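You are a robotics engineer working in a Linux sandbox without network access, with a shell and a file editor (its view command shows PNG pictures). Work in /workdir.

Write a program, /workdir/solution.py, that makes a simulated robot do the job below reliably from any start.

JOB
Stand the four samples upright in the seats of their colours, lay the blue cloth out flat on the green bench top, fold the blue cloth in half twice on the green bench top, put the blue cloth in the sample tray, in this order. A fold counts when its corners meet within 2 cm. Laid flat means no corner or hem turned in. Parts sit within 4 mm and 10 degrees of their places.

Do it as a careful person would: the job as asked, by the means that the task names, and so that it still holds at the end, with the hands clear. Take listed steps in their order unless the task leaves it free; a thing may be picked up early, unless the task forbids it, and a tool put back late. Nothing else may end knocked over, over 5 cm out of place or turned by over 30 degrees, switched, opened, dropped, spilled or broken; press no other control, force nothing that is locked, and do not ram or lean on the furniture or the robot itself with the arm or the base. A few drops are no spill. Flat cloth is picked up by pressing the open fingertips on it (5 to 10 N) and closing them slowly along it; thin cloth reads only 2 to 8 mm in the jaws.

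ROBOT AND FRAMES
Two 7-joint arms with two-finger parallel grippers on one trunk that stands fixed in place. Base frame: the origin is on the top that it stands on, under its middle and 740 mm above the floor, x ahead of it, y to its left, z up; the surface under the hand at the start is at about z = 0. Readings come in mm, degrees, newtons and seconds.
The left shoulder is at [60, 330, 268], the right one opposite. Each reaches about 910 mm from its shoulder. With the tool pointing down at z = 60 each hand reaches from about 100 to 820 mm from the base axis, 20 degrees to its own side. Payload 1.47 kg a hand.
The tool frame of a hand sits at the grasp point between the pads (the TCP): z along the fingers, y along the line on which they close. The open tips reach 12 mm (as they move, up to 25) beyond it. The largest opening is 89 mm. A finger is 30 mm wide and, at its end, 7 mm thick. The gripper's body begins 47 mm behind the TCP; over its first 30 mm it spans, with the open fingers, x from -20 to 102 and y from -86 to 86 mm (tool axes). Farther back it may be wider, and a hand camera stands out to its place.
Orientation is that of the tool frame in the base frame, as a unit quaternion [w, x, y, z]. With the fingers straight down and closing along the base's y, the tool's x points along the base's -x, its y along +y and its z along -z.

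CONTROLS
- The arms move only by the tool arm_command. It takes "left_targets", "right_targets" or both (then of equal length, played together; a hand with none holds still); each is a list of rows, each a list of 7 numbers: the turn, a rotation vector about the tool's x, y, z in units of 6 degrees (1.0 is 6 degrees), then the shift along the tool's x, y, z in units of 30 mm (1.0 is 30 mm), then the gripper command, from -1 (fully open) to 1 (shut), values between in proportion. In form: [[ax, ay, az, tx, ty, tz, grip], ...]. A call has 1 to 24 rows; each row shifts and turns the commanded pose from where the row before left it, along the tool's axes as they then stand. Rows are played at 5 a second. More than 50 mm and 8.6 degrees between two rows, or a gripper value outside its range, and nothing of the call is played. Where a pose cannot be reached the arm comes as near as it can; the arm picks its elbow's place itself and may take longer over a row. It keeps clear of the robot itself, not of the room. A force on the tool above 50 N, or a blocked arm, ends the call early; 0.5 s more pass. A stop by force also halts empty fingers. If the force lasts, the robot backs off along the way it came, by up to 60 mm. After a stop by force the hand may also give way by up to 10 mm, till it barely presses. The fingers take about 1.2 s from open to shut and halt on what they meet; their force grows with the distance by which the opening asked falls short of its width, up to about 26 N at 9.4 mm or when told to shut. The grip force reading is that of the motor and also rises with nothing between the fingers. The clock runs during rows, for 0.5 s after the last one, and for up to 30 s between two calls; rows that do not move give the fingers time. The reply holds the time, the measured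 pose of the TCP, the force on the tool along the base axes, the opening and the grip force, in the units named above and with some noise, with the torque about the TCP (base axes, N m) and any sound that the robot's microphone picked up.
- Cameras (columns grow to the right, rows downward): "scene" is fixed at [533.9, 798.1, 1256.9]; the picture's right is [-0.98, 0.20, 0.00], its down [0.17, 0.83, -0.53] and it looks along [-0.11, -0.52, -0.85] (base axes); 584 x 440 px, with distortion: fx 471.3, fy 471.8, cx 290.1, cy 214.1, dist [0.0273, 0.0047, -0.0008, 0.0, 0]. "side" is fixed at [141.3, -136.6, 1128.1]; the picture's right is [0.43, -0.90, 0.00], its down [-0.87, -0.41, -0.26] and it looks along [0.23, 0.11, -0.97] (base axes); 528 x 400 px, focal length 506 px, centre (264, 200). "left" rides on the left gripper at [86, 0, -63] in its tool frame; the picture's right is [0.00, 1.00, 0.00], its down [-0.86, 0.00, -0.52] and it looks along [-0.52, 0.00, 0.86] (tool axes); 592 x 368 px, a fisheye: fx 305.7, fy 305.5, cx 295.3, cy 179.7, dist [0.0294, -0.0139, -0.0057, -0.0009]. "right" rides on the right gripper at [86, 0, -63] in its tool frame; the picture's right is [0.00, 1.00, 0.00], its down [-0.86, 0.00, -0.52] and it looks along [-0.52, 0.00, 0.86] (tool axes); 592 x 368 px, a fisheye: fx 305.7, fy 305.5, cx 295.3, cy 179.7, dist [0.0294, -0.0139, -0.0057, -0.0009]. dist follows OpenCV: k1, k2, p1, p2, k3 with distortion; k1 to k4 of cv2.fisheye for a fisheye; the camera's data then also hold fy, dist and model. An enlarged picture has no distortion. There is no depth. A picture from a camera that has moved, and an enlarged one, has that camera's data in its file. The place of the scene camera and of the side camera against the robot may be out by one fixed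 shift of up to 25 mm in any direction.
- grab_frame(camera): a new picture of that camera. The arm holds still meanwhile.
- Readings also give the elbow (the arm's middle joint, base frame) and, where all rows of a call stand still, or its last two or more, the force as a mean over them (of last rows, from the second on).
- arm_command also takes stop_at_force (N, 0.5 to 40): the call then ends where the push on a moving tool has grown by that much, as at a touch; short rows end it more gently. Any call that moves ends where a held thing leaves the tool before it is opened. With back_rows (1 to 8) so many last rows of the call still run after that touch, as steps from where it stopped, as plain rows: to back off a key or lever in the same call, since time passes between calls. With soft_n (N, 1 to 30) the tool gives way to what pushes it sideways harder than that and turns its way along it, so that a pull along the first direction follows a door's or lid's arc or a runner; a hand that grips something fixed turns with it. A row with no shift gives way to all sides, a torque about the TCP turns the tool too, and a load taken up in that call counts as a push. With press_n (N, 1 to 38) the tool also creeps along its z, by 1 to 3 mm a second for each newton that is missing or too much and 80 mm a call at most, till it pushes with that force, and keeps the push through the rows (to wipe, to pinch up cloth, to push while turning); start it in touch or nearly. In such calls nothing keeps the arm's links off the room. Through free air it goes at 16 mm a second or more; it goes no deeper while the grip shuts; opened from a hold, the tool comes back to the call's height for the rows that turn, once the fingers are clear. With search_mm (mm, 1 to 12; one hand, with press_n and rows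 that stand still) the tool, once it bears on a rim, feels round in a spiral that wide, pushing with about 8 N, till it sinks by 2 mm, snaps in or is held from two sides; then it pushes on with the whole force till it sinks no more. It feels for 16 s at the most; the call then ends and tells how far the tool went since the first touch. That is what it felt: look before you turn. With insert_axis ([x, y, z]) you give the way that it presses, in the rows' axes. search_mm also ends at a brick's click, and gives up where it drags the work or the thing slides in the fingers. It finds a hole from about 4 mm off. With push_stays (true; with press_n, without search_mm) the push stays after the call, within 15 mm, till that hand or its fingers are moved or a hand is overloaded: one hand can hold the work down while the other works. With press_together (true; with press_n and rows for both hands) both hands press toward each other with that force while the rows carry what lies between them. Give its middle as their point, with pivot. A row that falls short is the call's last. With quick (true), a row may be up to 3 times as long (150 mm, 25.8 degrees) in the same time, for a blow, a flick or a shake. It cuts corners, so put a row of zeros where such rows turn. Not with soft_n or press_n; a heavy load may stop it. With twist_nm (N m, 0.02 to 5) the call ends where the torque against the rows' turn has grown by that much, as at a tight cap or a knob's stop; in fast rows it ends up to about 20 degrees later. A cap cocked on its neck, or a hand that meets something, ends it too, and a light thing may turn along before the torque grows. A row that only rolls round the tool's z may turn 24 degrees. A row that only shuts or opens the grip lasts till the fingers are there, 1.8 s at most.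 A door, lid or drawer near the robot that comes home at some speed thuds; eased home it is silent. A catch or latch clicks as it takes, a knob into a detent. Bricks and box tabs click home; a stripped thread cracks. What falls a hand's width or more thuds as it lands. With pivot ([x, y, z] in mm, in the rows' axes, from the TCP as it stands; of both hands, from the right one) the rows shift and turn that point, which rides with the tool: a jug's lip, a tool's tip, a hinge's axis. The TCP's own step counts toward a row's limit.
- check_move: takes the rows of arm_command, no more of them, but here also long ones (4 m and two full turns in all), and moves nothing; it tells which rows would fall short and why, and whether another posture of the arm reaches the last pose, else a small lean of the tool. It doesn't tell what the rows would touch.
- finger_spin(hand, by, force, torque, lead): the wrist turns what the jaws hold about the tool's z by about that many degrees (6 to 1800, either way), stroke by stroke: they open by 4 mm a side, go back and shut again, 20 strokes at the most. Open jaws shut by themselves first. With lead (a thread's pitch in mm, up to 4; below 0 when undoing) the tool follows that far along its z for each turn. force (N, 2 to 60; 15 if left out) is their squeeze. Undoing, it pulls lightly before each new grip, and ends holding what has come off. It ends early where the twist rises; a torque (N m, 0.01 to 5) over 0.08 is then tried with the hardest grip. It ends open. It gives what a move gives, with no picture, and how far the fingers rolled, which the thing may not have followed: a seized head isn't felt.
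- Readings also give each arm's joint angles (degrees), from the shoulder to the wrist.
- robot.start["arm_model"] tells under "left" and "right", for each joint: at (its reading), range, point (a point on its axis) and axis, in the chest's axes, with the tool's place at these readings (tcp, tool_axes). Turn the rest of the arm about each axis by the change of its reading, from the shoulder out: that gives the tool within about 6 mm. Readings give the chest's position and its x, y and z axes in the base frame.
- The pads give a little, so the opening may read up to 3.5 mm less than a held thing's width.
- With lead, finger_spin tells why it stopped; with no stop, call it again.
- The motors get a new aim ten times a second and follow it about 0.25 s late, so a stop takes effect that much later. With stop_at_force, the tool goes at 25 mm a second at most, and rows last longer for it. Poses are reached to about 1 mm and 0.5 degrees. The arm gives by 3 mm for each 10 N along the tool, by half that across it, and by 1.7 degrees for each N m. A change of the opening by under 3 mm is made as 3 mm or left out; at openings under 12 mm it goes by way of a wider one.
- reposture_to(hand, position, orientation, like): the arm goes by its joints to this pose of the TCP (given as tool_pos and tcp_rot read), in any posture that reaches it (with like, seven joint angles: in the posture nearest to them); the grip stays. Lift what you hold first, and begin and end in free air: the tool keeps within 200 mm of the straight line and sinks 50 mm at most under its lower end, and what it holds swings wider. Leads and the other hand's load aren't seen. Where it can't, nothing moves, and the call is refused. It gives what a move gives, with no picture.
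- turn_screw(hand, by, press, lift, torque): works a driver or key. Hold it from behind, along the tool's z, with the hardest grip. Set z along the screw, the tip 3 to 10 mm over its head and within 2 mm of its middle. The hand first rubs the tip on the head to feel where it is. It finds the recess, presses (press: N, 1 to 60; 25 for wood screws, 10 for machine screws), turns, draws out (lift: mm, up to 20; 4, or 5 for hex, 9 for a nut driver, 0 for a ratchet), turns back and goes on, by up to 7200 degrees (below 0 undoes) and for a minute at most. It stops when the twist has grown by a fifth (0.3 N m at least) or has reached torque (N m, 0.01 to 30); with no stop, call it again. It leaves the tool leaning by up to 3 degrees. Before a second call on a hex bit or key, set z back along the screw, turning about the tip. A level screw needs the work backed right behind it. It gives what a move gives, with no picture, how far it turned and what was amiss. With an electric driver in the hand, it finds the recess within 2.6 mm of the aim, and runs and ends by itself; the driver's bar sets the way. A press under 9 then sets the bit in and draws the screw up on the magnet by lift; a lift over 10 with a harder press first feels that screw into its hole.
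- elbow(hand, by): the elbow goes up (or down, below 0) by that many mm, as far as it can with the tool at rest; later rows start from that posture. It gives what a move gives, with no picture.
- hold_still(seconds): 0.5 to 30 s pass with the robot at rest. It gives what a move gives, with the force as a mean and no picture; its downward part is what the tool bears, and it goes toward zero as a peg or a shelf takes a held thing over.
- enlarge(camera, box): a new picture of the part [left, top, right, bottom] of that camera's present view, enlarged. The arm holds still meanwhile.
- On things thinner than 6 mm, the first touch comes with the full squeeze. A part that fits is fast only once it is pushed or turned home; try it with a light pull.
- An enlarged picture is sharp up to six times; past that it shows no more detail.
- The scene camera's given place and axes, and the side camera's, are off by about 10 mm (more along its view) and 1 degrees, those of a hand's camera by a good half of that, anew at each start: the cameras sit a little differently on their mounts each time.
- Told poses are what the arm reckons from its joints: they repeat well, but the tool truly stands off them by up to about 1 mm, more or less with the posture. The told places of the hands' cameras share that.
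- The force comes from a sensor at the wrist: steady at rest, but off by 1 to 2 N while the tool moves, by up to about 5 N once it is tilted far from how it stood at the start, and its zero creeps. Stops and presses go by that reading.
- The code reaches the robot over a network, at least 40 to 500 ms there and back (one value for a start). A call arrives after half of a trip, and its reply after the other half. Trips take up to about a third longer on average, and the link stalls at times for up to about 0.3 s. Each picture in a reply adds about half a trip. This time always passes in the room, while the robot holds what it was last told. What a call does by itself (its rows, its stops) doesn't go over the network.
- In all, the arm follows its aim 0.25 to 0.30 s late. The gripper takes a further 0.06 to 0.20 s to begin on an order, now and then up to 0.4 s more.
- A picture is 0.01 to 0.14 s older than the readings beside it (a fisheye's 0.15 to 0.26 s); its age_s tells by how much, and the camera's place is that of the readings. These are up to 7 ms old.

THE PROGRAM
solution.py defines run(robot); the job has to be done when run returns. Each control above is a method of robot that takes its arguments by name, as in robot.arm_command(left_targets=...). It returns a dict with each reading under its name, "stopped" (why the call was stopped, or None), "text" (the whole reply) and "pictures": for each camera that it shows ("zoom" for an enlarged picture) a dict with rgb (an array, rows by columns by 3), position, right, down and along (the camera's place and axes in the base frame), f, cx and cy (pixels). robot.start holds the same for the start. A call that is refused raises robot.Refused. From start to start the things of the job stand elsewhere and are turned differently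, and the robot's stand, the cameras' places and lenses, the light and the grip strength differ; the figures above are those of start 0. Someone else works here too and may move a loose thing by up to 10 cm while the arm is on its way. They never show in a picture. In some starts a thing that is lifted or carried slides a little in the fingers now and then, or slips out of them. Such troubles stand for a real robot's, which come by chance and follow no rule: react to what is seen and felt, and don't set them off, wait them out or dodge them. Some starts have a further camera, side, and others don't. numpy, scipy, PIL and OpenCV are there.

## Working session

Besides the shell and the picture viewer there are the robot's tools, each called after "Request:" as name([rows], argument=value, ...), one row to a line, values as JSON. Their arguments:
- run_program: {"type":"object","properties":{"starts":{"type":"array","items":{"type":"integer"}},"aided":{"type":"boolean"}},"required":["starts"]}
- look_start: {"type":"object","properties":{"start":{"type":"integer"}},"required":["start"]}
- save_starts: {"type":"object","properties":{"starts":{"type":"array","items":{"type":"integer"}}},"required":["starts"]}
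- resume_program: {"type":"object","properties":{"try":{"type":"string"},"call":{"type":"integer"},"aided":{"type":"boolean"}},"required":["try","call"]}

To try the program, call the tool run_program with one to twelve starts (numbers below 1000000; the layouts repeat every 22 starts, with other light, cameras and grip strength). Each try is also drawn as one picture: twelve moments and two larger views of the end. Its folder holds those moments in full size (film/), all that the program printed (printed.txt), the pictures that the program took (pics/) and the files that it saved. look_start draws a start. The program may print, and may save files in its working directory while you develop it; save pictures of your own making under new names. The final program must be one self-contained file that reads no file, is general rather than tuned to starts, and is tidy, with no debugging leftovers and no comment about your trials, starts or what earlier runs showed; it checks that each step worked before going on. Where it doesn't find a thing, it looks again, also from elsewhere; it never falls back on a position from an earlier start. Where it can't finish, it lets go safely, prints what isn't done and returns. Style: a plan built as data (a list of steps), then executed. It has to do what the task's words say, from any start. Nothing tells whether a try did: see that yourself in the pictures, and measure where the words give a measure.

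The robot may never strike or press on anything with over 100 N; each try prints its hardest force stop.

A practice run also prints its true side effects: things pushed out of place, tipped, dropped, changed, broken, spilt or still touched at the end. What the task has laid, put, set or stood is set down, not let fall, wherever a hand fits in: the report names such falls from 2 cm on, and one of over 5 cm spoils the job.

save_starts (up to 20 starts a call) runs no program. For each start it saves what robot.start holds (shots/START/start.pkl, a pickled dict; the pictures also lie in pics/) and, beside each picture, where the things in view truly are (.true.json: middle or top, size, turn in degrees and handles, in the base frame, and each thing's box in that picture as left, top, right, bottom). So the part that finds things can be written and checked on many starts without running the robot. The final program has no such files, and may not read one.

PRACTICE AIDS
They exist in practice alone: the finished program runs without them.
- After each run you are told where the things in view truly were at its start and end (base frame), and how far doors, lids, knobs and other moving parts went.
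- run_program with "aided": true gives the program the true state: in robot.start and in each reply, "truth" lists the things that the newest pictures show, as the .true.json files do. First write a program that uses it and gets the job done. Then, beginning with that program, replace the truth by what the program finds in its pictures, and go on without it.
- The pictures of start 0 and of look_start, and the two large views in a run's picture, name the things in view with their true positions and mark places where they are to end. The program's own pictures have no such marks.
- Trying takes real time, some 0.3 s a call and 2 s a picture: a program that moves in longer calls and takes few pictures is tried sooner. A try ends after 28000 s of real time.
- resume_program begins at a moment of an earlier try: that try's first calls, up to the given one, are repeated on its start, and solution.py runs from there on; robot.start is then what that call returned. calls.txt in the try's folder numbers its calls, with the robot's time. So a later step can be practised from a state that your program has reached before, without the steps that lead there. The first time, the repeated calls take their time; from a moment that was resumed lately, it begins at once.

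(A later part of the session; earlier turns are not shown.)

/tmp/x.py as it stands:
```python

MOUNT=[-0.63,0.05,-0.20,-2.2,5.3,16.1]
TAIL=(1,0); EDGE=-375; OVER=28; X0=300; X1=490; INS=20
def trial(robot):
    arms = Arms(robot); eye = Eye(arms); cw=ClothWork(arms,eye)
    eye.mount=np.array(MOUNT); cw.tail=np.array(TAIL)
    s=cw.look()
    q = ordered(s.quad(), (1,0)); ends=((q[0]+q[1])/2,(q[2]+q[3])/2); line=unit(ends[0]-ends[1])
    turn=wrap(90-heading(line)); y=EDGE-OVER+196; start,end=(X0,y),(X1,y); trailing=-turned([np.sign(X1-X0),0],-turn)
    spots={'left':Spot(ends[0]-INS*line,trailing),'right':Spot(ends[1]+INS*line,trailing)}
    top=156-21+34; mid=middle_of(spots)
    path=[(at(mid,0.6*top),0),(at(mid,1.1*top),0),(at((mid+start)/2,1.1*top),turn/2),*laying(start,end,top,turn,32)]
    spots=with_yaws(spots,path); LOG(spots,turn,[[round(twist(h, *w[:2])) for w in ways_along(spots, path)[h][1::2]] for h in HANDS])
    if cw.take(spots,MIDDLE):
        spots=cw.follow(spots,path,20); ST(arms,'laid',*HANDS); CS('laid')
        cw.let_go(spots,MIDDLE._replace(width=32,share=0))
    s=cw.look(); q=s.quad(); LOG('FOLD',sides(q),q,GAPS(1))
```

```bash
cd /workdir && cat src/f_cloth.py
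```

```text
# ---------------------------------------------------------------- handling the cloth

PARK = {hand: Way(np.array([300, 480 * side, 330]), pointing(180 + 30 * side), WIDE) for hand, side in SIDE.items()}
LANE = 120
INSET = 50
FARTHEST = 625
MOVES = 12

# The fingers close at a spot; inward is the side on which the cloth is to trail; tilt lowers the camera's side.
Spot = namedtuple('Spot', 'place inward yaw tilt', defaults=(None, 0))
# how far inside the edge; the opening at first and the inner pad's share of it; lean; press; least thickness
Pinch = namedtuple('Pinch', 'depth width share lean force least')
TIP = Pinch(48, 42, 0, (0, 0), 7, 1.2)
MIDDLE = Pinch(0, 42, 0.5, (0, 0), 7, 1.2)
ONE_HEM = Pinch(33, 37, 0, (0, 0), 6, 1.2)
TWO_HEMS = Pinch(48, 56, 0, (3, 6), 8, 2.7)
FOUR_HEMS = Pinch(58, 66, 0, (5, 8), 9, 4.9)
BOTH_LAYERS = Pinch(0, 62, 0.5, (0, 0), 9, 2.7)


def pad_way(spot, opening, z, lean=0, share=0):
    """The hand at a spot with its fingertips at the level z; share is the inner pad's part of the opening."""
    rotation = leaning(spot.yaw, spot.inward, lean) @ spin([0, -spot.tilt, 0])
    middle = at(spot.place + spot.inward * opening * (share - 0.5), z)
    return Way(middle - rotation[:, 2] * tip_reach(opening), rotation, opening)


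def middle_of(spots):
    return np.mean([spot.place for spot in spots.values()], 0)


def moved(spots, place, turn):
    """The spots, turned about their middle and with that at a place."""
    return {hand: Spot(place[:2] + turned(spot.place - middle_of(spots), turn), turned(spot.inward, turn),
                       spot.yaw + turn, spot.tilt) for hand, spot in spots.items()}


def ways_along(spots, path):
    """The hands' ways that take the spots along a path of places and turns."""
    steps = [(moved(spots, place, turn), place[2]) for place, turn in path]
    return {hand: [pad_way(some[hand], 0, z - tip_reach(0))._replace(opening=None) for some, z in steps] for hand in spots}


def lifting(spots, place, turn):
    """The path on which the cloth is lifted, turned and brought to a place."""
    start = middle_of(spots)
    return [(at(start + part * (place[:2] - start), rise * place[2]), part * turn)
            for part, rise in ((0, 0.3), (0.25, 0.6), (0.5, 0.82), (0.75, 0.96), (1, 1))]


def laying(start, end, top, turn, low=30):
    """The path that lays a hanging cloth down: gentle enough for its lower edge to trail and not tuck under."""
    return [(at(np.add(start, part * np.subtract(end, start)), low + rise * (top - low)), turn)
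            for part, rise in ((0, 1.07), (0, 1), (0.2, 0.88), (0.88, 0.09), (1, 0))]


def with_yaws(spots, path=()):
    """Turns each hand the one of its two ways round that spares the wrists and keeps the cameras clear."""
    def strain(choice):
        ways = ways_along(choice, [(at(middle_of(spots), 0), 0), *path])
        twists = [np.abs(np.unwrap([twist(hand, *way[:2]) for way in ways[hand]], period=360)).max() for hand in spots]
        farthest = max((way.place + way.rotation @ CAMERA)[0] for hand in spots for way in ways[hand])
        total = sum(most + 5 * max(0, most - 160) for most in twists) + 20 * max(0, farthest - FARTHEST)
        if len(spots) == 2:
            line = spots['left'].place - spots['right'].place
            facing = sum(max(0, SIDE[hand] * toward(spot.yaw) @ unit(line)) for hand, spot in choice.items())
            total += 20 * max(0, 150 + 45 * facing + 20 * (facing > 1.2) - norm(line))
        return total

    options = ([spot._replace(yaw=heading(spot.inward) + side) for side in (90, -90)] for spot in spots.values())
    return min((dict(zip(spots, choice)) for choice in product(*options)), key=strain)


def reach_lack(hand, place):
    """How far a place on the bench lies outside the ring that a hand reaches."""
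    radius = norm(place[..., :2] - SHOULDER[hand])
    return np.maximum(0, np.maximum(215 - radius, radius - 685))


def hardship(pair):
    """How badly two spots lie for the hands: out of their reach, or with the arms close together."""
    left, right = (np.linspace(SHOULDER[hand], spot.place, 20) for hand, spot in pair.items())
    cramped = max(0, 200 - norm(left[:, None] - right).min())
    return 3 * sum(reach_lack(hand, spot.place) for hand, spot in pair.items()) + cramped


def share_out(*spots):
    return min((dict(zip(HANDS, pair)) for pair in (spots, spots[::-1])), key=hardship)


def tip_spot(corner):
    return Spot(corner.place + TIP.depth * corner.inward, corner.inward)


def hem_spots(hem):
    along = unit(hem.ends[1] - hem.ends[0])
    spots = []
    for end, cornered, sense in zip(hem.ends, hem.cornered, (1, -1)):
        place = end + sense * along * (INSET if cornered else 20)
        bow = (hem.points[norm(hem.points - place).argmin()] - place) @ across(along) * (not cornered)
        spots.append(Spot(place + (ONE_HEM.depth + bow) * across(along), across(along)))
    return share_out(*spots)


def ordered(quad, way):
    """A quad's corners, anticlockwise, from the edge that lies farthest back along a way."""
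    return np.roll(quad, -np.argmin((quad + np.roll(quad, -1, 0)) @ way), 0)


class ClothWork:
    """Spreads the cloth, folds it and carries it."""

    def __init__(self, arms, eye):
        self.arms, self.eye = arms, eye
        self.shape = None
        self.tail = None

    def look(self, level=2):
        """Takes the hands off and looks at the cloth from above."""
        right = self.arms.place('right')
        if right[1] > -150:
            self.arms.go('right', Way(at(right, max(right[2], 120))), Way(np.array([max(right[0], 330), -220, 200])))
        for spot in ([330, -40], [250, -60], [400, 60]):
            self.eye.hover(np.array(spot), 690, pitch=28, other=PARK['right'])
            shape = Shape(self.eye.look(), level)
            if shape.spread:
                middle, radius = cv2.minEnclosingCircle(shape.outline.astype(np.float32))
                self.shape = Shape(self.eye.zoom(at(middle, level), radius + 25), level)
                LOG('look', self.shape.spread, CLOTH())  #dev
                return self.shape
        raise Failure('the cloth was not found')

    def holding(self, hand):
        return TIP.least <= self.arms.opening(hand) < 14

    def touch(self, pose, force):
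        """Sets the fingertips on the cloth, with an idle hand out of the way: whether that went as planned.

        pose gives the hands' ways for a level of the fingertips.
        """
        arms, goals = self.arms, pose(70)
        idle = {hand: PARK[hand] for hand in HANDS if hand not in goals and not self.holding(hand)}
        apart = all(norm(a.place - b.place - 200 * (a.rotation - b.rotation)[:, 2]) > 135
                    for a, b in combinations(goals.values(), 2))
        return (apart and arms.travel(goals | idle, 95) < 6
                and arms.arrives({hand: [way] for hand, way in pose(8).items()})
                and not arms.move({hand: [Way()] for hand in goals}, rows=4, press_n=force))

    def pinch(self, spots, how):
        """Presses the fingertips on the cloth and closes them."""
        def pose(z, part=0):
            lean = np.interp(part ** 2, (0, 1), how.lean)
            return {hand: pad_way(spot, how.width * (1 - part), z, lean, how.share) for hand, spot in spots.items()}

        arms = self.arms
        if self.touch(pose, how.force):
            steps = [pose(0, part) for part in np.linspace(0, 1, 7)[1:]]
            arms.finish({hand: [step[hand]._replace(place=at(step[hand].place, arms.place(hand)[2])) for step in steps]
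                         for hand in spots}, press_n=how.force)
            arms.move({hand: [Way()] for hand in spots})
            ST(arms, 'pinched', *spots)  #dev
            return True
        return False

    def take(self, spots, how):
        """Pinches the cloth at the spots, more widely where that fails at first; lets go if it still does."""
        missing = spots
        for wider in (0, 6, 12):
            deeper = wider * (how.share == 0)
            trial = {hand: spot._replace(place=spot.place + deeper * spot.inward) for hand, spot in missing.items()}
            if not self.pinch(trial, how._replace(width=how.width + wider)):
                break
            missing = {hand: spots[hand] for hand in missing if not how.least <= self.arms.opening(hand) < 14}
            if not missing:
                return True
            self.let_go(missing, how)
        self.let_go(spots, how)
        return False

    def let_go(self, spots, how):
        """Opens the fingers the way they closed, and lifts the hands."""
        arms, width = self.arms, how.width + 4
        places = {hand: arms.place(hand) + at(spot.inward * width * (how.share - 0.5), 0) for hand, spot in spots.items()}
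        arms.finish({hand: [Way(place, opening=width)] for hand, place in places.items()}, rows=5)
        arms.finish({hand: [Way(at(place, max(place[2], 100)))] for hand, place in places.items()})

    def stroke(self, spots, length, rise=2.5, force=6):
        """Pins the cloth at the spots with one finger, and strokes outward with the other, just above it."""
        def pose(z, gap=14):
            return {hand: pad_way(spot, gap, z, -np.degrees(rise / (gap + 7))) for hand, spot in spots.items()}

        arms = self.arms
        if self.touch(pose, force):
            CS('pinned')  #dev
            levels = {hand: arms.place(hand)[2] - way.place[2] for hand, way in pose(0).items()}
            arms.move({hand: [pose(level, gap)[hand] for gap in np.linspace(14, length, 13)[1:]]
                       for hand, level in levels.items()}, press_n=force)
            CS('stroked')  #dev
        arms.move({hand: [Way(at(arms.place(hand), 100))] for hand in spots})

    def follow(self, spots, path, step):
        """Takes the held spots along a path, to its end even if the cloth slips out: where they then are."""
        self.arms.finish(ways_along(spots, path), step=step)
        return moved(spots, *path[-1])

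    def drag(self, spot):
        """Hangs the cloth from one spot and draws it out along the bench."""
        start, end = np.array([175, 95]), np.array([570, -280])
        turn = wrap(heading(start - end) - heading(spot.inward), 180)
        path = [(at(spot.place, 150), 0), (at((spot.place + start) / 2 + [40, 0], 380), turn / 2),
                *laying(start, end, 465, turn)]
        spots = with_yaws({'right': spot}, path)
        if self.take(spots, TIP):
            self.let_go(self.follow(spots, path, 40), TIP)
            self.tail = unit(start - end)

    def stretch(self, spots):
        """Draws the hands apart until the cloth between them is taut: where the spots then are."""
        arms, y = self.arms, middle_of(spots)[1]
        if all(map(self.holding, HANDS)):
            arms.move({hand: [Way(arms.place(hand) * [1, 0, 1] + [0, y + SIDE[hand] * 230, 0])] for hand in HANDS},
                      step=5, stop_at_force=3)
            ST(arms, 'stretched', *HANDS)  #dev
        return {hand: spot._replace(place=arms.place(hand)[:2] - [0, SIDE[hand] * 3]) for hand, spot in spots.items()}

    def lay(self, spots, how):
        """Hangs the cloth from two spots, stretched unless they lie on one hem, and lays it along the lane."""
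        line = spots['left'].place - spots['right'].place
        turn, span = wrap(90 - heading(line)), norm(line)
        depth, width = np.ptp(turned(self.shape.outline, turn), axis=0)
        forward = how is TIP or turned(spots['left'].inward, turn)[0] < 0
        path = lifting(spots, at([370, LANE - max(span, 380 * (how is TIP)) / 2], 410), turn)
        spots = with_yaws(spots, path + laying((150, LANE - span / 2), (570, LANE - span / 2), 0, turn))
        if not self.take(spots, how):
            return
        spots = self.follow(spots, path, 40)
        if how is TIP:
            spots = self.stretch(spots)
            span = norm(spots['left'].place - spots['right'].place)
            top = np.interp(span, (300, 345, 400), (385, 315, 290))
        else:
            top = np.interp(span, (230, 350), (340, 315)) if width > depth else 385
        near = 80 + np.sqrt(max(120 ** 2, 212 ** 2 - (LANE - span - SHOULDER['right'][1]) ** 2))
        start, end = ((x, LANE - span / 2) for x in ((150, 570) if forward else (605, near)))
        LOG('  lay', forward, span, top)  #dev
        self.let_go(self.follow(spots, laying(start, end, top, 0), 33), how)
        self.tail = unit(np.subtract(start, end))

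    def heap_spot(self):
        """A spot well inside the heap that is easy to reach."""
        shape = self.shape
        depth = shape.sample(depth_inside(shape.mask, shape.grid.step), shape.body)
        awkward = reach_lack('right', shape.body) + np.maximum(0, 150 - norm(shape.body))
        place = shape.body[np.argmax(np.minimum(depth, 35) + 0.3 * shape.body[:, 0] - 2 * awkward)]
        inward = across(unit(place - SHOULDER['right']))
        return Spot(place + TIP.width / 2 * inward, inward)

    def open_further(self, stuck):
        """One move that opens the cloth: by a hem if one shows, else by two far tips, else by one."""
        shape, tail = self.shape, self.tail
        if tail is None or not shape.corners:
            return self.drag(self.heap_spot())

        def merit(hem):
            whole = all(hem.cornered) and min(abs(hem.length - np.array([BREADTH, LENGTH]))) < 22
            size = 500 - 60 * (hem.length > 345) if whole else min(hem.length, BREADTH)
            return size + sum(hem.ends) @ tail / 20 - whole * max(shape.bluntness(hem.ends)) - hardship(hem_spots(hem))

        hems = [hem for hem in shape.hems() if 228 < hem.length < LENGTH + 20]
        tip = max(shape.corners, key=lambda corner: corner.place @ tail - 0.3 * corner.angle)
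        others = [corner for corner in shape.corners if norm(tip_spot(corner).place - tip_spot(tip).place) > 200]
        if hems and not stuck:
            hem = max(hems, key=merit)
            LOG('HEM', hem.length, hem.cornered, near_truth(hem.ends[0]), near_truth(hem.ends[1]))  #dev
            self.lay(hem_spots(hem), ONE_HEM)
        elif others and not stuck:
            other = max(others, key=lambda corner: min(norm(corner.place - tip.place), 400) - corner.angle)
            LOG('ENDS', norm(other.place - tip.place), near_truth(tip.place), near_truth(other.place))  #dev
            self.lay(share_out(tip_spot(tip), tip_spot(other)), TIP)
        else:
            LOG('DRAG', near_truth(tip.place))  #dev
            self.drag(tip_spot(tip))

    def smooth_corner(self, quad, index):
        inward = unit(unit(quad[index - 1] - quad[index]) + unit(quad[index - 3] - quad[index]))
        hand = 'left' if quad[index][1] > quad[:, 1].mean() else 'right'
        self.stroke(with_yaws({hand: Spot(quad[index] + 62 * inward, inward)}), 78)

    def spread(self):
        """Works on the cloth until it lies flat along the lane, with all its corners out."""
        best, idle, rounds = 0, 0, 0
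        for _ in range(MOVES):
            shape = self.look()
            if shape.spread > 0.9:
                quad = ordered(shape.quad(), (1, 0))
                lack, blunt = shape.shortfall(quad), shape.bluntness(quad)
                bow = shape.shortfall(np.linspace(quad, np.roll(quad, -1, 0), 12)[1:-1].reshape(-1, 2)).max()
                LOG('quad', sides(quad), lack, blunt, bow, [near_truth(q) for q in quad], heading(quad[1] - quad[0]))  #dev
                square = max(abs(sides(quad) - [BREADTH, LENGTH] * 2)) < 10 and bow < 14 and max(lack) < 35
                if square and abs(heading(quad[0] - quad[1]) - 90) < 15:
                    rounds += 1
                    if not blunt.any() or rounds > 3 and max(lack[blunt > 0]) < 16:
                        return
                    if rounds % 2:
                        for index in np.flatnonzero(blunt):
                            self.smooth_corner(quad, index)
                        continue
            best, idle = (shape.spread, 0) if shape.spread > min(best + 0.03, 0.9) or idle == 3 else (best, idle + 1)
            self.open_further(stuck=idle == 3)
        raise Failure('the cloth does not lie flat')

    def square_up(self, quad):
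        """Presses on the cloth at both ends of its shorter diagonal, and draws that out."""
        diagonals = quad[:2] - quad[2:]
        short = np.argmin(norm(diagonals))
        way, lack = unit(diagonals[short]), np.ptp(norm(diagonals))
        spots = with_yaws(share_out(Spot(quad[short] - 60 * way, across(way)), Spot(quad[short + 2] + 60 * way, -across(way))))
        arms = self.arms
        if self.touch(lambda z: {hand: pad_way(spot, 30, z, share=0.5) for hand, spot in spots.items()}, 6):
            arms.move({hand: [Way(arms.place(hand) - at(across(spot.inward), 0) * min(3 + lack / 3, 14))]
                       for hand, spot in spots.items()}, step=1.5, press_n=6)
        arms.move({hand: [Way(at(arms.place(hand), 100))] for hand in HANDS})

    def fold(self, pinch, ends, start, end):
        """Lifts the cloth by the ends of its middle line, so that the halves hang together, and lays it down."""
        line, way = unit(ends[0] - ends[1]), np.subtract(end, start)
        turn = wrap(heading(way) - heading(across(line)), 180)
        trailing = -unit(turned(way, -turn))
        spots = share_out(Spot(ends[0] - 14 * line, trailing), Spot(ends[1] + 14 * line, trailing))
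        top = np.ptp(self.shape.outline @ trailing) / 2 - pinch.width / 2 + 34
        middle = middle_of(spots)
        path = [(at(middle, 0.6 * top), 0), (at(middle, 1.04 * top), 0), *laying(start, end, top, turn, 32)]
        spots = with_yaws(spots, path)
        LOG('fold', spots, turn, top, [[round(twist(h, *w[:2])) for w in ways_along(spots, path)[h][1::2]] for h in HANDS])  #dev
        if self.take(spots, pinch):
            CS('taken')  #dev
            spots = self.follow(spots, path, 20)
            ST(self.arms, 'laid', *HANDS); CS('laid')  #dev
            self.let_go(spots, pinch._replace(width=32, share=0))
        self.tail = -unit(way)

    def fold_first(self):
        """Folds across the length; the hem that was held last comes on top, where it lies out best."""
        quad = ordered(self.shape.quad(), (1, 0))
        ends = (quad[0] + quad[3]) / 2, (quad[1] + quad[2]) / 2
        self.fold(MIDDLE, ends, *(((320, -225), (473, -43)) if self.tail[0] > 0 else ((480, -25), (327, -207))))

    def fold_second(self):
        """Folds square to the open edge, half way between its corners."""
        quad = ordered(self.shape.quad(), -self.tail)
        first, second = self.shape.tips(quad)[:2]
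        inward, middle = across(unit(second - first)), (first + second) / 2
        depths = (np.array([quad[0] + quad[1], quad[2] + quad[3]]) / 2 - middle) @ inward
        self.fold(BOTH_LAYERS, middle + np.outer(depths, inward), (330, -20), (520, -20))
```

```bash
cd /workdir && cat src/e_shape.py src/hook.py dev/x.sh build.sh dev/e45.py
```

```text
# ---------------------------------------------------------------- seeing the cloth

LENGTH, BREADTH = 386, 310

# its place, the way into the cloth, the angle that the cloth fills round it, and its index in the outline
Corner = namedtuple('Corner', 'place inward angle index')
# its ends, anticlockwise, the outline along it, its length, and which of its ends are corners
Hem = namedtuple('Hem', 'ends points length cornered')


class Shape:
    """The cloth's outline on the bench; it runs anticlockwise, and is empty if no cloth is in view."""

    def __init__(self, view, level=2):
        self.grid = Grid([300, -100], 400, 1.5)
        r, g, b = np.moveaxis(cv2.GaussianBlur(view.rgb.astype(np.float32), (0, 0), 0.8), -1, 0)
        blue = view.plan(self.grid, level, (b - g) / (r + g + b + 30))
        x, y = np.moveaxis(self.grid.points(), -1, 0)
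        clear_of_mast = (x > 80) | (y < -60) & (x > -40)
        mask = cv2.morphologyEx(np.uint8((blue > 0.03) & clear_of_mast), cv2.MORPH_OPEN, np.ones((3, 3)))
        contours = cv2.findContours(mask, cv2.RETR_EXTERNAL, cv2.CHAIN_APPROX_NONE)[0]
        outlines = [self.grid.place(c[::-1, 0]) for c in contours if cv2.contourArea(c) > 2000]
        self.outline = max(outlines, key=lambda o: self.grid.fill(o)[blue > 0.12].sum(), default=np.zeros((0, 2)))
        self.mask = self.grid.fill(self.outline) if outlines else 0 * mask
        self.body = self.grid.points()[self.mask > 0]
        self.spread = len(self.body) * self.grid.step ** 2 / (LENGTH * BREADTH)

    def sample(self, image, points):
        column, row = np.moveaxis(np.clip(np.round(self.grid.cell(points)).astype(int), 0, self.grid.size - 1), -1, 0)
        return image[row, column]

    def angles(self, radius):
        """The angle that the cloth fills within a radius, at each point of the outline."""
        disc = norm(Grid([0, 0], radius, self.grid.step).points()) <= radius
        return 360 * self.sample(correlate(self.mask.astype(np.float32), disc / disc.sum()), self.outline)

    @cached_property
    def corners(self):
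        near, far = self.angles(24), self.angles(50)
        found = []
        for index in np.argsort(near + far / 2):
            place = self.outline[index]
            if near[index] + far[index] / 2 < 228 and all(norm(place - corner.place) > 30 for corner in found):
                inward = unit(self.body[norm(self.body - place) < 40].mean(0) - place)
                found.append(Corner(place, inward, far[index], index))
        return found

    def straight_run(self, corner, sense):
        """The outline from just past a corner on, forward or back, as far as it runs straight."""
        points = np.roll(self.outline, -corner.index, 0)[sense * np.arange(len(self.outline) // 2)]
        points = points[np.argmax(norm(points - corner.place) > 22):]
        for end in range(10, len(points), 2):
            bow = abs((points[:end] - points[0]) @ across(unit(points[end] - points[0])))
            if bow.max() > 5 + 0.025 * norm(points[end] - points[0]):
                return points[:max(bow.argmax(), end - 25) + 1]
        return points

    def hems(self):
        """The straight edges that begin at what looks like one of the cloth's own corners."""
        square = []
        for corner in self.corners:
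            runs = [self.straight_run(corner, sense) for sense in (1, -1)]
            if min(norm(run[-1] - run[0]) for run in runs) > 50:
                ways = [unit(run[:70][-1] - run[0]) for run in runs]
                if abs(wrap(heading(ways[1]) - heading(ways[0]) - 92)) < 17:
                    tip = runs[0][0] + ways[0] * np.linalg.solve(np.transpose(ways), runs[1][0] - runs[0][0])[0]
                    square.append((tip, runs))
        hems = []
        for tip, runs in square:
            for run, sense in zip(runs, (1, -1)):
                others = [other for other, _ in square if norm(other - run[-1]) < 35]
                ends = [tip, others[0] if others else run[-1]]
                hems.append(Hem(ends[::sense], run, norm(ends[1] - tip), [True, bool(others)][::sense]))
        return hems

    def quad(self):
        """Where the four straight lines that fit the outline best meet, anticlockwise."""
        points = cv2.boxPoints(cv2.minAreaRect(self.outline.astype(np.float32))).astype(float)
        for width in (45, 15, 6):
            lines = []
            for a, b in zip(points, np.roll(points, -1, 0)):
                along, aside = ((self.outline - a) @ np.array([unit(b - a), across(unit(b - a))]).T).T
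                near = self.outline[(abs(aside) < width) & (along > 15) & (along < norm(b - a) - 15)]
                fit = cv2.fitLine(np.vstack([near, a, b]).astype(np.float32), cv2.DIST_HUBER, 2, 0.01, 0.01)[:, 0]
                lines.append(np.r_[across(fit[:2]), -across(fit[:2]) @ fit[2:]])
            meets = np.cross(lines, np.roll(lines, 1, 0))
            points = meets[:, :2] / meets[:, 2:]
        return points

    def tips(self, quad):
        """The outline's outermost points at a quad's corners."""
        outward = [unit(unit(quad[k] - quad[k - 1]) + unit(quad[k] - quad[k - 3])) for k in range(4)]
        return np.array([self.outline[np.argmax(self.outline @ way)] + 2 * way for way in outward])

    def bluntness(self, points):
        """By how many degrees the outline near each point is blunter than a corner that lies out."""
        angles, distances = self.angles(24), norm(np.asarray(points)[:, None] - self.outline)
        return np.array([max(0, angles[some < max(30, some.min() + 5)].min() - 127) for some in distances])

    def shortfall(self, points):
        """How far the points lie from the outline."""
        return norm(np.asarray(points)[:, None] - self.outline).min(1)


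def sides(quad):
    return norm(np.roll(quad, -1, 0) - quad)


import pickle, time, traceback, os
_T0 = time.time(); _S = {'n': 0, 'truth': {}, 'pic': 0}
def _f(x):
    if isinstance(x, np.ndarray): return '[' + ','.join(_f(v) for v in x) + ']'
    if isinstance(x, (float, np.floating)): return ('%.2f' if abs(x) < 2 else '%.1f' if abs(x) < 100 else '%.0f') % x
    if isinstance(x, dict): return '{' + ' '.join('%s:%s' % (k, _f(v)) for k, v in x.items()) + '}'
    if isinstance(x, (list, tuple)): return '(' + ','.join(_f(v) for v in x) + ')'
    return str(x)
def LOG(*a):
    open('log.txt', 'a').write('#%d ' % _S['n'] + ' '.join(_f(x) for x in a) + '\n')
def TRUE(name='blue cloth'):
    return _S['truth'].get(name)
def CLOTH():
    c = TRUE()
    return c and (np.array(c['own_corners']).astype(int).tolist(), c['lies_open'], c['top_z'])
def ST(arms, tag, *hands):
    r = arms.readings
    LOG(tag, 't%.0f' % r['t'], *[(arms.place(h).round().astype(int), np.round(r[h + '_wrist_force']).astype(int), r[h + '_opening']) for h in hands])
def CHECK(arms, paths, options):
    r = arms.readings
    if r['stopped'] and 'stop_at_force' not in options: LOG('  STOPPED', r['stopped'])
    elif not r['stopped'] and 'short' in r['text']: LOG('  TEXT', [l for l in r['text'].split(chr(10)) if 'short' in l][0][:330])
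    elif not r['stopped'] and 'press_n' not in options and not any(arms.ahead.values()):
        for h, p in paths.items():
            e = norm(arms.place(h) - p[-1, :3])
            if e > 8: LOG('  short', round(e), h, p[-1, :4], np.round(r[h + '_joint angles']).astype(int))
class _Proxy:
    def __init__(s, robot):
        s._r = robot; s.start = robot.start; s.Refused = robot.Refused; s._take(robot.start)
    def _take(s, r):
        for t in r.get('truth') or []:
            if 'centre' in t: _S['truth'][t['name']] = t
    def __getattr__(s, name):
        def f(**k):
            r = getattr(s._r, name)(**k); _S['n'] += 1; s._take(r)
            if name in ('grab_frame', 'enlarge'):
                pic = r['pictures'].get('zoom') or r['pictures'][k['camera']]
                pickle.dump({'pic': pic, 'truth': dict(_S['truth']), 'state': {a: b for a, b in r.items() if a != 'pictures'}}, open('p%03d.pkl' % _S['n'], 'wb'))
                cv2.imwrite('p%03d.jpg' % _S['n'], pic['rgb'][:, :, ::-1], [1, 93])
            return r
        return f
_run = globals().get('trial') or run
def run(robot):
    try: _run(_Proxy(robot))
    except Exception: LOG('CRASH', traceback.format_exc()[-900:])
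    LOG('END real %.0f' % (time.time() - _T0))
def near_truth(p):
    if not TRUE(): return ''
    C=np.array(TRUE()['own_corners'])[:,:2]; d=norm(C-p); return '%d@%d'%(d.argmin(),d.min())
def GAPS(n):
    if not TRUE(): return ''
    C=np.array(TRUE()['own_corners'])
    if n==2: return np.array([norm(C[i]-C[j]) for i,j in combinations(range(4),2)]).round().astype(int)
    return min(([C[a]-C[b],C[c]-C[d]] for a,b,c,d in((0,1,3,2),(0,3,1,2))),key=lambda g:norm(g).sum())
def CS(tag):
    if TRUE(): LOG('  ', tag, np.array(TRUE()['own_corners']).round().astype(int))
# sh dev/x.sh exp.py run "PARAMS"
cd /workdir; M=$(grep -h survey runs/$2/log.txt | head -1 | grep -oE '\[[^]]*\]' | head -1)
(echo; echo "MOUNT=$M"; echo "$3"; cat dev/$1) > /tmp/x.py; sh build.sh /tmp/x.py
# sh build.sh [trial.py]  -> development solution.py ; sh build.sh final -> tidy solution.py
cd /workdir
if [ "$1" = final ]; then cat src/[a-g]_*.py | grep -v '#dev$' > solution.py
else cat src/[a-g]_*.py $1 src/hook.py > solution.py; fi
python -c "compile(open('solution.py').read(),'s','exec')"
def trial(robot):
    arms = Arms(robot); eye = Eye(arms); cw=ClothWork(arms,eye)
    eye.mount=np.array(MOUNT); cw.tail=np.array(TAIL)
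    s=cw.look()
    q = ordered(s.quad(), (1,0)); ends=((q[0]+q[1])/2,(q[2]+q[3])/2); line=unit(ends[0]-ends[1])
    turn=wrap(90-heading(line)); y=EDGE-OVER+196; start,end=(X0,y),(X1,y); trailing=-turned([np.sign(X1-X0),0],-turn)
    spots={'left':Spot(ends[0]-INS*line,trailing),'right':Spot(ends[1]+INS*line,trailing)}
    top=156-21+34; mid=middle_of(spots)
    path=[(at(mid,0.6*top),0),(at(mid,1.1*top),0),(at((mid+start)/2,1.1*top),turn/2),*laying(start,end,top,turn,32)]
    spots=with_yaws(spots,path); LOG(spots,turn,[[round(twist(h, *w[:2])) for w in ways_along(spots, path)[h][1::2]] for h in HANDS])
    if cw.take(spots,MIDDLE):
        spots=cw.follow(spots,path,20); ST(arms,'laid',*HANDS); CS('laid')
        cw.let_go(spots,MIDDLE._replace(width=32,share=0))
    s=cw.look(); q=s.quad(); LOG('FOLD',sides(q),q,GAPS(1))
```

```bash
cd /workdir && cat src/c_tray.py src/d_samples.py; cat runs/078_start3/log.txt; tail -5 runs/078_start3/calls.txt
```

```text
# ---------------------------------------------------------------- the tray and its samples

def lathe(*profile):
    """A round body from (height, radius) pairs, as a list of level outlines."""
    return [at(radius * toward(np.arange(0, 360, 10)), z) for z, radius in profile]


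def block(half, rounding, *heights):
    round_ = toward(np.arange(5, 360, 10))
    return [at(np.sign(round_) * (half - rounding) + rounding * round_, z) for z in heights]


FLOOR, RIM = 4, 27
TRAY_OUTLINE = np.array([[-116, -196], [116, -196], [116, 136], [-116, 136]])

# colour; sample and seat as outlines; the seat's place in the tray's frame;
# the width and the fingertips' height at the grip; the turn after which the sample looks the same
Sample = namedtuple('Sample', 'name colour body seat_colour seat place width grip_height period')
SAMPLES = [
    Sample('end cap', 'black', lathe((4, 13), (6.5, 13), (12, 10), (22.5, 7.8), (27.5, 4.2)),
           'black', lathe((4, 3.25), (15, 3.25)), (87, -160), 17, 15, 0),
    Sample('runner', 'red', lathe((4, 9.5), (7, 9.5), (10, 8.25), (24, 8.25), (29, 12.75), (34.5, 12.75)),
           'red', lathe((4, 4.75), (25, 4.75)), (-29, -160), 25, 24, 0),
    Sample('ferrule', 'brass', lathe((9, 5.5), (15, 7), (27, 6.75), (39, 5.5), (47, 4.7)),
           'brass', lathe((4, 12), (18, 12)), (29, -160), 14, 24, 0),
    Sample('handle', 'green',
           block(13.25, 8, 4) + block(13.5, 8, 18, 34) + block(12.75, 8, 48) + lathe((48, 10), (54.5, 10)),
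           'deep green', block(18, 0.5, 4, 17), (-87, -160), 27, 30, 90),
]


class Tray(namedtuple('Tray', 'origin yaw')):
    """The tray's frame: its origin is the middle of the floor, the seats lie along -y."""

    def to_base(self, points):
        return self.origin + turned(points, self.yaw)

    def to_tray(self, points):
        return turned(np.asarray(points)[..., :2] - self.origin, -self.yaw)

    def rim(self, margin=0):
        return at(self.to_base(np.array([[-1, -1], [1, -1], [1, 1], [-1, 1]]) * [116 + margin, 136 + margin]), RIM)


def colours(view):
    """How much each pixel is of each sample's colour, and of none, taking the tray as white."""
    rgb = cv2.GaussianBlur(view.rgb.astype(np.float32), (0, 0), 0.8)
    light = rgb.min(-1)
    rgb = rgb / np.median(rgb[light >= np.percentile(light, 85)], 0) + 0.03
    r, g, b = np.moveaxis(rgb, -1, 0)
    warm, yellow = (r - g) / (r + g), (g - b) / (g + b)
    share = {'red': ramp(warm, 0.1, 0.3) * (1 - ramp(yellow, 0.15, 0.25)),
             'brass': ramp(yellow, 0.07, 0.23) * ramp(warm, -0.04, 0.02),
             'green': ramp(-warm, 0.03, 0.15), 'deep green': ramp(-warm, 0.12, 0.3)}
    share['black'] = (1 - ramp(rgb.max(-1), 0.22, 0.5)) * (1 - np.max(list(share.values()), 0))
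    share['any'] = np.max(list(share.values()), 0)
    share['dark'] = 1 - rgb.min(-1)
    return share


def mid_height(body):
    return (body[0][0, 2] + body[-1][0, 2]) / 2


def match_outline(view, inside, outside, bodies, guess, yaw, reach, blur, screen=None):
    """Where, within reach, the bodies' outline best parts much of one image from little of another."""
    level, step = mid_height(bodies[0]), blur / 3
    solids = [hull(view.cast(np.vstack(pair) @ spin(yaw * UP).T + at(guess, 0), level))
              for body in bodies for pair in zip(body, body[1:])]
    half = np.abs(np.vstack(solids) - guess).max() + 3 * blur
    stencil = Grid(guess, half, step)
    depth = depth_inside(stencil.fill(*solids), step)
    band = depth * np.exp(-(depth / blur) ** 2 / 2)
    if screen is not None:
        band *= 1 - 0.99 * stencil.fill(view.cast(screen, level))
    grid = Grid(guess, half + reach, step)
    inner, outer = (correlate(view.plan(grid, level, image), side / side.sum())
                    for image, side in ((inside, np.maximum(band, 0)), (outside, np.minimum(band, 0))))
    return grid.peak(np.where(norm(grid.points() - guess) <= reach, inner - outer, -1))


def locate(view, share, colour, bodies, guess, yaw, reach, screen=None):
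    """The place of upright bodies of a colour, perhaps partly behind a screen, and their match, up to 1."""
    own = share[colour] + share['black'] * (colour == 'green')
    place, score = match_outline(view, own, share['any'], bodies, guess, yaw, reach, 3, screen)
    if norm(place - guess) > 8:
        place, score = match_outline(view, own, share['any'], bodies, place, yaw, 12, 3, screen)
    for reach in (4, 2):
        place, _ = match_outline(view, share['dark'], share['dark'], bodies, place, yaw, reach, 1, screen)
    return place, score


def tray_outline(view):
    """The middle and the heading (up to half a turn) of the best white rectangle, and its contrast."""
    grid = Grid([250, 500], 520, 5)
    rgb = view.plan(grid, 15).astype(np.float32)
    light = rgb.min(-1)
    bench = np.median(light[rgb[..., 1] > 1.15 * rgb[..., ::2].max(-1)])
    light = ramp(light, 1.1 * bench, 1.6 * bench)
    stencil, best = Grid([0, 0], 230, 5), (None, 0, -np.inf)
    for yaw in range(0, 180, 3):
        depth = depth_inside(stencil.fill(turned(TRAY_OUTLINE - TRAY_OUTLINE.mean(0), yaw)), 5)
        inner, outer = (depth > 0) & (depth < 30), (depth < 0) & (depth > -20)
        match = correlate(light, inner / inner.sum() - outer / outer.sum())
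        match[(np.abs(grid.points() - [250, 500]) > 330).any(-1)] = -np.inf
        middle, contrast = grid.peak(np.maximum(match, -1))
        if contrast > best[2]:
            best = middle, yaw, contrast
    return best


def adjust(sightings, mount, tray, places):
    """Fits the camera's mount, the tray's pose and the samples' places to the sightings.

    A sighting is a picture, a sample's name or a seat's place in the tray, its height and the ray to it.
    """
    def unpack(x):
        return x[:6], Tray(x[6:8], x[8]), dict(zip(places, x[9:].reshape(-1, 2)))

    def errors(x):
        mount_, tray_, places_ = unpack(x)
        out = [mount_ / [0.7, 0.7, 0.7, 5, 5, 8], (x - start)[6:] / 100]
        for picture, key, level, ray in sightings:
            view = View(picture, mount_)
            place = places_[key] if key in places_ else tray_.to_base(key)
            out.append((view.cast(view.eye + view.axes @ ray, level) - place) / (norm(ray) / 700))
        return np.concatenate(out)

    start = np.r_[mount, tray.origin, tray.yaw, np.ravel(list(places.values()))]
    return unpack(least_squares(errors, start, loss='cauchy', f_scale=2).x)


def clearance(obstacles, place, rotation, opening):
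    """The least distance from the points to the fingers and the gripper's body."""
    points = (obstacles - place) @ rotation
    points[:, 1] = abs(points[:, 1])
    tip, half = tip_reach(opening), opening / 2
    boxes = [((-15, half, -47), (15, half + thick, tip - back)) for back, thick in ((0, 7), (6, 13), (18, 22))]
    boxes.append(((-20, 0, -130), (102, 86, -47)))
    return min(norm(np.maximum(0, np.maximum(low - points, points - high))).min() for low, high in boxes)


def grip_pose(sample, place, yaw, pitch):
    """The TCP's pose that has the sample's axis between the pads, with the tips at the grip's height."""
    rotation = pointing(yaw, pitch)
    return at(place, sample.grip_height + 12) - rotation[:, 2] * (tip_reach(sample.width) - 12), rotation


class Eye:
    """The left hand's camera."""

    def __init__(self, arms):
        self.arms = arms
        self.mount = np.zeros(6)
        self.lens = None

    def hover(self, spot, height, turn=0, pitch=20, nearest=300, other=None):
        """Brings the camera over a spot, or as near to it as is easy for the arm, and the other hand to its goal."""
        offset = spot - SHOULDER['left']
        spot = SHOULDER['left'] + unit(offset) * max(norm(offset), nearest)
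        rotation = pointing(heading(offset) + 180 + turn, pitch)
        goals = {'left': Way(at(spot, height) - rotation @ CAMERA, rotation, WIDE)}
        self.arms.travel(goals | ({'right': other} if other else {}), 200, within=15)

    def look(self):
        self.lens = self.arms.picture('left')
        return View(self.lens, self.mount)

    def zoom(self, point, radius):
        """An enlarged view of what lies within the radius of a point."""
        rotation = self.arms.rotation('left')
        right, down, along = (rotation @ spin([0, -31.1, 0]) @ spin(90 * UP)).T
        now = dict(self.lens, position=self.arms.place('left') + rotation @ CAMERA, right=right, down=down, along=along)
        rim = View(now, self.mount).pixels(point + at(radius * toward(np.arange(0, 360, 30)), 0))
        size = np.array(self.lens['rgb'].shape[1::-1])
        half = min(np.ptp(rim, axis=0).max(), size[1]) / 2
        middle = np.clip((rim.min(0) + rim.max(0)) / 2, half, size - half)
        return View(self.arms.picture('left', [int(v) for v in (*(middle - half), *(middle + half))]), self.mount)


class SampleWork:
    """Finds the tray and its samples, and stands each sample in its seat."""

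    def __init__(self, arms, eye):
        self.arms, self.eye = arms, eye
        self.tray = None
        self.places = {}
        self.yaws = {}
        self.seated = set()

    def landmark(self, sample):
        """The colour and the bodies that are to be seen at a sample's seat."""
        if sample.name in self.seated:
            return sample.colour, [sample.body, sample.seat]
        return sample.seat_colour, [sample.seat]

    def locate_seat(self, view, share, sample, reach):
        screen = self.tray.rim(2) if reach < 20 else None
        return locate(view, share, *self.landmark(sample), self.tray.to_base(sample.place), self.tray.yaw, reach, screen)

    def locate_loose(self, view, share, sample, reach):
        return locate(view, share, sample.colour, [sample.body], self.places[sample.name], self.yaws[sample.name], reach)

    def find_tray(self):
        """Looks for the tray from high up, and tells its ends apart by the seats."""
        for bearing, radius in ((45, 390), (75, 360), (15, 390), (45, 520)):
            self.eye.hover(SHOULDER['left'] + radius * toward(bearing), 690 if radius < 400 else 600, pitch=18)
            middle, yaw, contrast = tray_outline(self.eye.look())
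            LOG('outline', middle, yaw, contrast)  #dev
            if contrast < 0.25:
                continue
            self.eye.hover(middle, 540)
            view = self.eye.zoom(at(middle, 15), 230)
            share = colours(view)
            trays = [Tray(middle - turned(TRAY_OUTLINE.mean(0), a), a) for a in (yaw, yaw + 180)]
            scores = [np.mean([locate(view, share, *self.landmark(s), tray.to_base(s.place), tray.yaw, 40)[1]
                               for s in SAMPLES]) for tray in trays]
            LOG('ends', scores)  #dev
            if max(scores) > 0.4:
                self.tray = trays[np.argmax(scores)]
                return view
        raise Failure('the sample tray was not found')

    def survey(self):
        """Measures the tray and the loose samples from three sides, and the camera's mount with them."""
        pictures = [self.find_tray().picture]
        middle = self.tray.to_base([0, -80])
        for turn in (-85, 85):
            self.eye.hover(middle, 340, turn, nearest=220)
            pictures.append(self.eye.zoom(at(middle, 15), 165).picture)
        shares = [colours(View(picture)) for picture in pictures]
        loose = [s for s in SAMPLES if s.name not in self.seated]
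        self.yaws = {s.name: self.tray.yaw for s in loose}
        self.places = {}
        for sample in loose:
            place, score = locate(View(pictures[0], self.eye.mount), shares[0], sample.colour, [sample.body],
                                  self.tray.to_base([0, -30]), self.tray.yaw, 210)
            LOG('sample', sample.name, place, score)  #dev
            if score > 0.5:
                self.places[sample.name] = place
        for reach in (40, 6):
            sightings = []
            for picture, share in zip(pictures, shares):
                sightings += self.sight(View(picture, self.eye.mount), share, reach)
            self.eye.mount, self.tray, self.places = adjust(sightings, self.eye.mount, self.tray, self.places)
            for sample in loose:
                if sample.period and sample.name in self.places:
                    self.yaws[sample.name] = self.find_yaw(sample, pictures, shares)
        LOG('survey', len(sightings), self.eye.mount, self.tray, self.places, self.yaws)  #dev

    def sight(self, view, share, reach):
        """The lines of sight to the seats and to the loose samples that a view shows."""
        found = [(s.place, self.landmark(s)[1][0], *self.locate_seat(view, share, s, reach)) for s in SAMPLES]
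        found += [(s.name, s.body, *self.locate_loose(view, share, s, reach)) for s in SAMPLES if s.name in self.places]
        return [(view.picture, key, mid_height(body), (at(place, mid_height(body)) - view.eye) @ view.axes)
                for key, body, place, score in found if score > 0.5]

    def find_yaw(self, sample, pictures, shares):
        yaws = self.tray.yaw + np.arange(0, sample.period, 10)
        fits = [sum(match_outline(View(picture, self.eye.mount), share['green'], share['green'], [sample.body],
                                  self.places[sample.name], yaw, 4, 1.2)[1]
                    for picture, share in zip(pictures, shares)) for yaw in yaws]
        return heading(fits @ toward(yaws * 360 / sample.period)) * sample.period / 360

    def obstacles(self, held):
        """Points on everything near the tray that the hand has to keep clear of."""
        rim = self.tray.rim(-1)
        points = [*np.linspace(rim, np.roll(rim, 1, 0), 50)]
        points += [ring + at(SHOULDER['left'], 0) for ring in lathe(*((z, 70) for z in range(20, 260, 30)))]
        for sample in SAMPLES:
            if sample is not held:
                seat = self.tray.to_base(sample.place)
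                for body, place in ((sample.seat, seat), (sample.body, self.places.get(sample.name, seat))):
                    points += [ring @ spin(self.tray.yaw * UP).T + at(place, 0) for ring in body]
        return np.vstack(points)

    def choose_grip(self, sample):
        """The yaw against the sample and the pitch that leave most room, both for taking and for seating it."""
        obstacles = self.obstacles(sample)
        ends = ((self.places[sample.name], self.yaws[sample.name], sample.width + 24),
                (self.tray.to_base(sample.place), self.tray.yaw, sample.width + 8))

        def cost(grip):
            total = abs(grip[1]) / 2
            for place, yaw, opening in ends:
                pose = grip_pose(sample, place, yaw + grip[0], grip[1])
                cramped = max(0, 205 - norm(wrist('left', *pose)))
                turn = abs(twist('left', *pose))
                tight = max(0, 7 - clearance(obstacles, *pose, opening))
                total += 3 * cramped + tight ** 2 + turn / 30 + max(0, turn - 130)
            return total

        best = min(product(range(0, 360, sample.period or 10), range(0, -31, -5)), key=cost)
        LOG('grip', sample.name, best, cost(best))  #dev
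        return best

    def see_seat(self, sample):
        """Looks at a seat from where the hand is: how far it is from its known place, or None."""
        known = self.tray.to_base(sample.place)
        view = self.eye.zoom(at(known, 15), 55)
        seen, score = self.locate_seat(view, colours(view), sample, 12)
        LOG('seat', sample.name, (seen - known) @ self.arms.rotation('left')[:2, :2], score)  #dev
        return seen - known if score > 0.4 and norm(seen - known) < 9 else None

    def shift_tray(self, by):
        self.tray = Tray(self.tray.origin + by, self.tray.yaw)
        self.places = {name: place + by for name, place in self.places.items()}

    def holds(self, sample):
        return abs(self.arms.opening('left') - sample.width) < 4

    def take(self, sample, yaw, pitch):
        """Grips a standing sample and lifts it: how far along the pads it sits from their middle, or None."""
        arms, known = self.arms, self.places[sample.name]
        place, rotation = grip_pose(sample, known, yaw, pitch)
        arms.travel({'left': Way(place + 70 * UP, rotation, sample.width + 24)}, 130)
        view = self.eye.zoom(at(known, mid_height(sample.body)), 55)
        seen, score = self.locate_loose(view, colours(view), sample, 12)
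        LOG('hover', sample.name, (seen - known) @ rotation[:2, :2], score)  #dev
        if score < 0.5 or norm(seen - known) > 9:
            return None
        goal = Way(place + at(seen - known, 0), rotation)
        blocked = arms.go('left', Way(goal.place + 45 * UP, rotation)) or arms.go('left', goal, stop_at_force=6)
        if not blocked and arms.settle({'left': goal}, 0.7) < 3:
            offset = (goal.place - arms.place('left'))[:2] @ toward(yaw)
            arms.go('left', Way(opening=sample.width + 4), Way(opening=0), rows=4)
            ST(arms, 'gripped', 'left')  #dev
            if self.holds(sample):
                arms.shift('left', 65 * UP, step=20)
                return offset if self.holds(sample) else None
            arms.go('left', Way(opening=sample.width + 24), rows=4)
        arms.shift('left', 70 * UP)
        return None

    def insert(self, sample, yaw, pitch, offset):
        """Lowers the held sample into its seat, feeling for the way in if it meets the seat's top."""
        arms = self.arms
        place, rotation = grip_pose(sample, self.tray.to_base(sample.place) - offset * toward(yaw), yaw, pitch)
        arms.travel({'left': Way(place + 75 * UP, rotation)}, 0)
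        moved = self.see_seat(sample)
        if moved is None:
            return False
        self.shift_tray(moved)
        place += at(moved, 0)
        over = Way(place + (sample.seat[-1][0, 2] - FLOOR + 6) * UP, rotation)
        arms.go('left', over, Way(), step=20)
        arms.settle({'left': over}, 0.5)
        if not self.holds(sample):
            return False
        arms.go('left', Way(place - UP, rotation), step=3, stop_at_force=4)
        ST(arms, 'lowered', 'left'); LOG('   off', arms.place('left') - place)  #dev
        if arms.place('left')[2] > place[2] + 4:
            arms.go('left', Way(), rows=4, press_n=8, search_mm=4, insert_axis=(rotation.T @ -UP).tolist())
            ST(arms, 'SEARCHED', 'left'); LOG('   off', arms.place('left') - place, arms.readings['stopped'])  #dev
        return arms.place('left')[2] <= place[2] + 4

    def release(self, sample):
        self.arms.go('left', Way(opening=self.arms.opening('left') + 8), Way(), rows=3)
        self.arms.shift('left', 70 * UP, step=20)

    def stand(self, sample):
        for attempt in range(4):
            if attempt or self.tray is None:
                self.survey()
            if sample.name not in self.places:
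                LOG('LOST', TRUE({'end cap': 'black end cap', 'runner': 'red runner', 'ferrule': 'brass ferrule', 'handle': 'green handle'}[sample.name]))  #dev
                raise Failure(f'the {sample.name} was not found')
            turn, pitch = self.choose_grip(sample)
            offset = self.take(sample, self.yaws[sample.name] + turn, pitch)
            if offset is not None and self.insert(sample, self.tray.yaw + turn, pitch, offset):
                self.release(sample)
                self.seated.add(sample.name)
                del self.places[sample.name]
                self.see_seat(sample)
                return
            ST(self.arms, 'FAILED', 'left')  #dev
            if self.holds(sample):
                raise Failure('held')
            self.arms.shift('left', 60 * UP, opening=WIDE)
        raise Failure(f'the {sample.name} is not in its seat')
#5 look 1.04 (((212,153,1),(204,-160,1),(595,-175,1),(604,138,1)),1.00,7.0)
#5 {left:([229,-5.3],[-0.03,-1.00],-182,0) right:([581,-17.2],[-0.03,-1.00],-1.93,0)} -88.1 ((61,-34,-38,-50),(147,102,101,97))
#11 pinched t258 ([230,-4,26],[1,0,3],2.0) ([582,-17,25],[0,0,7],2.0)
#14 laid t270 ([490,-31,33],[0,0,3],2.0) ([490,-383,32],[0,0,-1],2.0)
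#14    laid [[360,-6,1],[349,-14,1],[348,-402,-7],[356,-399,-8]]
#21 look 0.52 (((360,-6,1),(350,-14,1),(347,-401,-8),(356,-399,-8)),0.50,16.0)
#21 FOLD [157,394,161,380] [[346,-390],[503,-404],[507,-10.0],[347,-10.0]] ([10.0,8.0,0.00],[9.0,2.0,0.00])
#21 END real 88
130 278.2 s arm_command
131 279.3 s hold_still
132 279.4 s grab_frame
133 280.6 s hold_still
134 280.7 s enlarge
```

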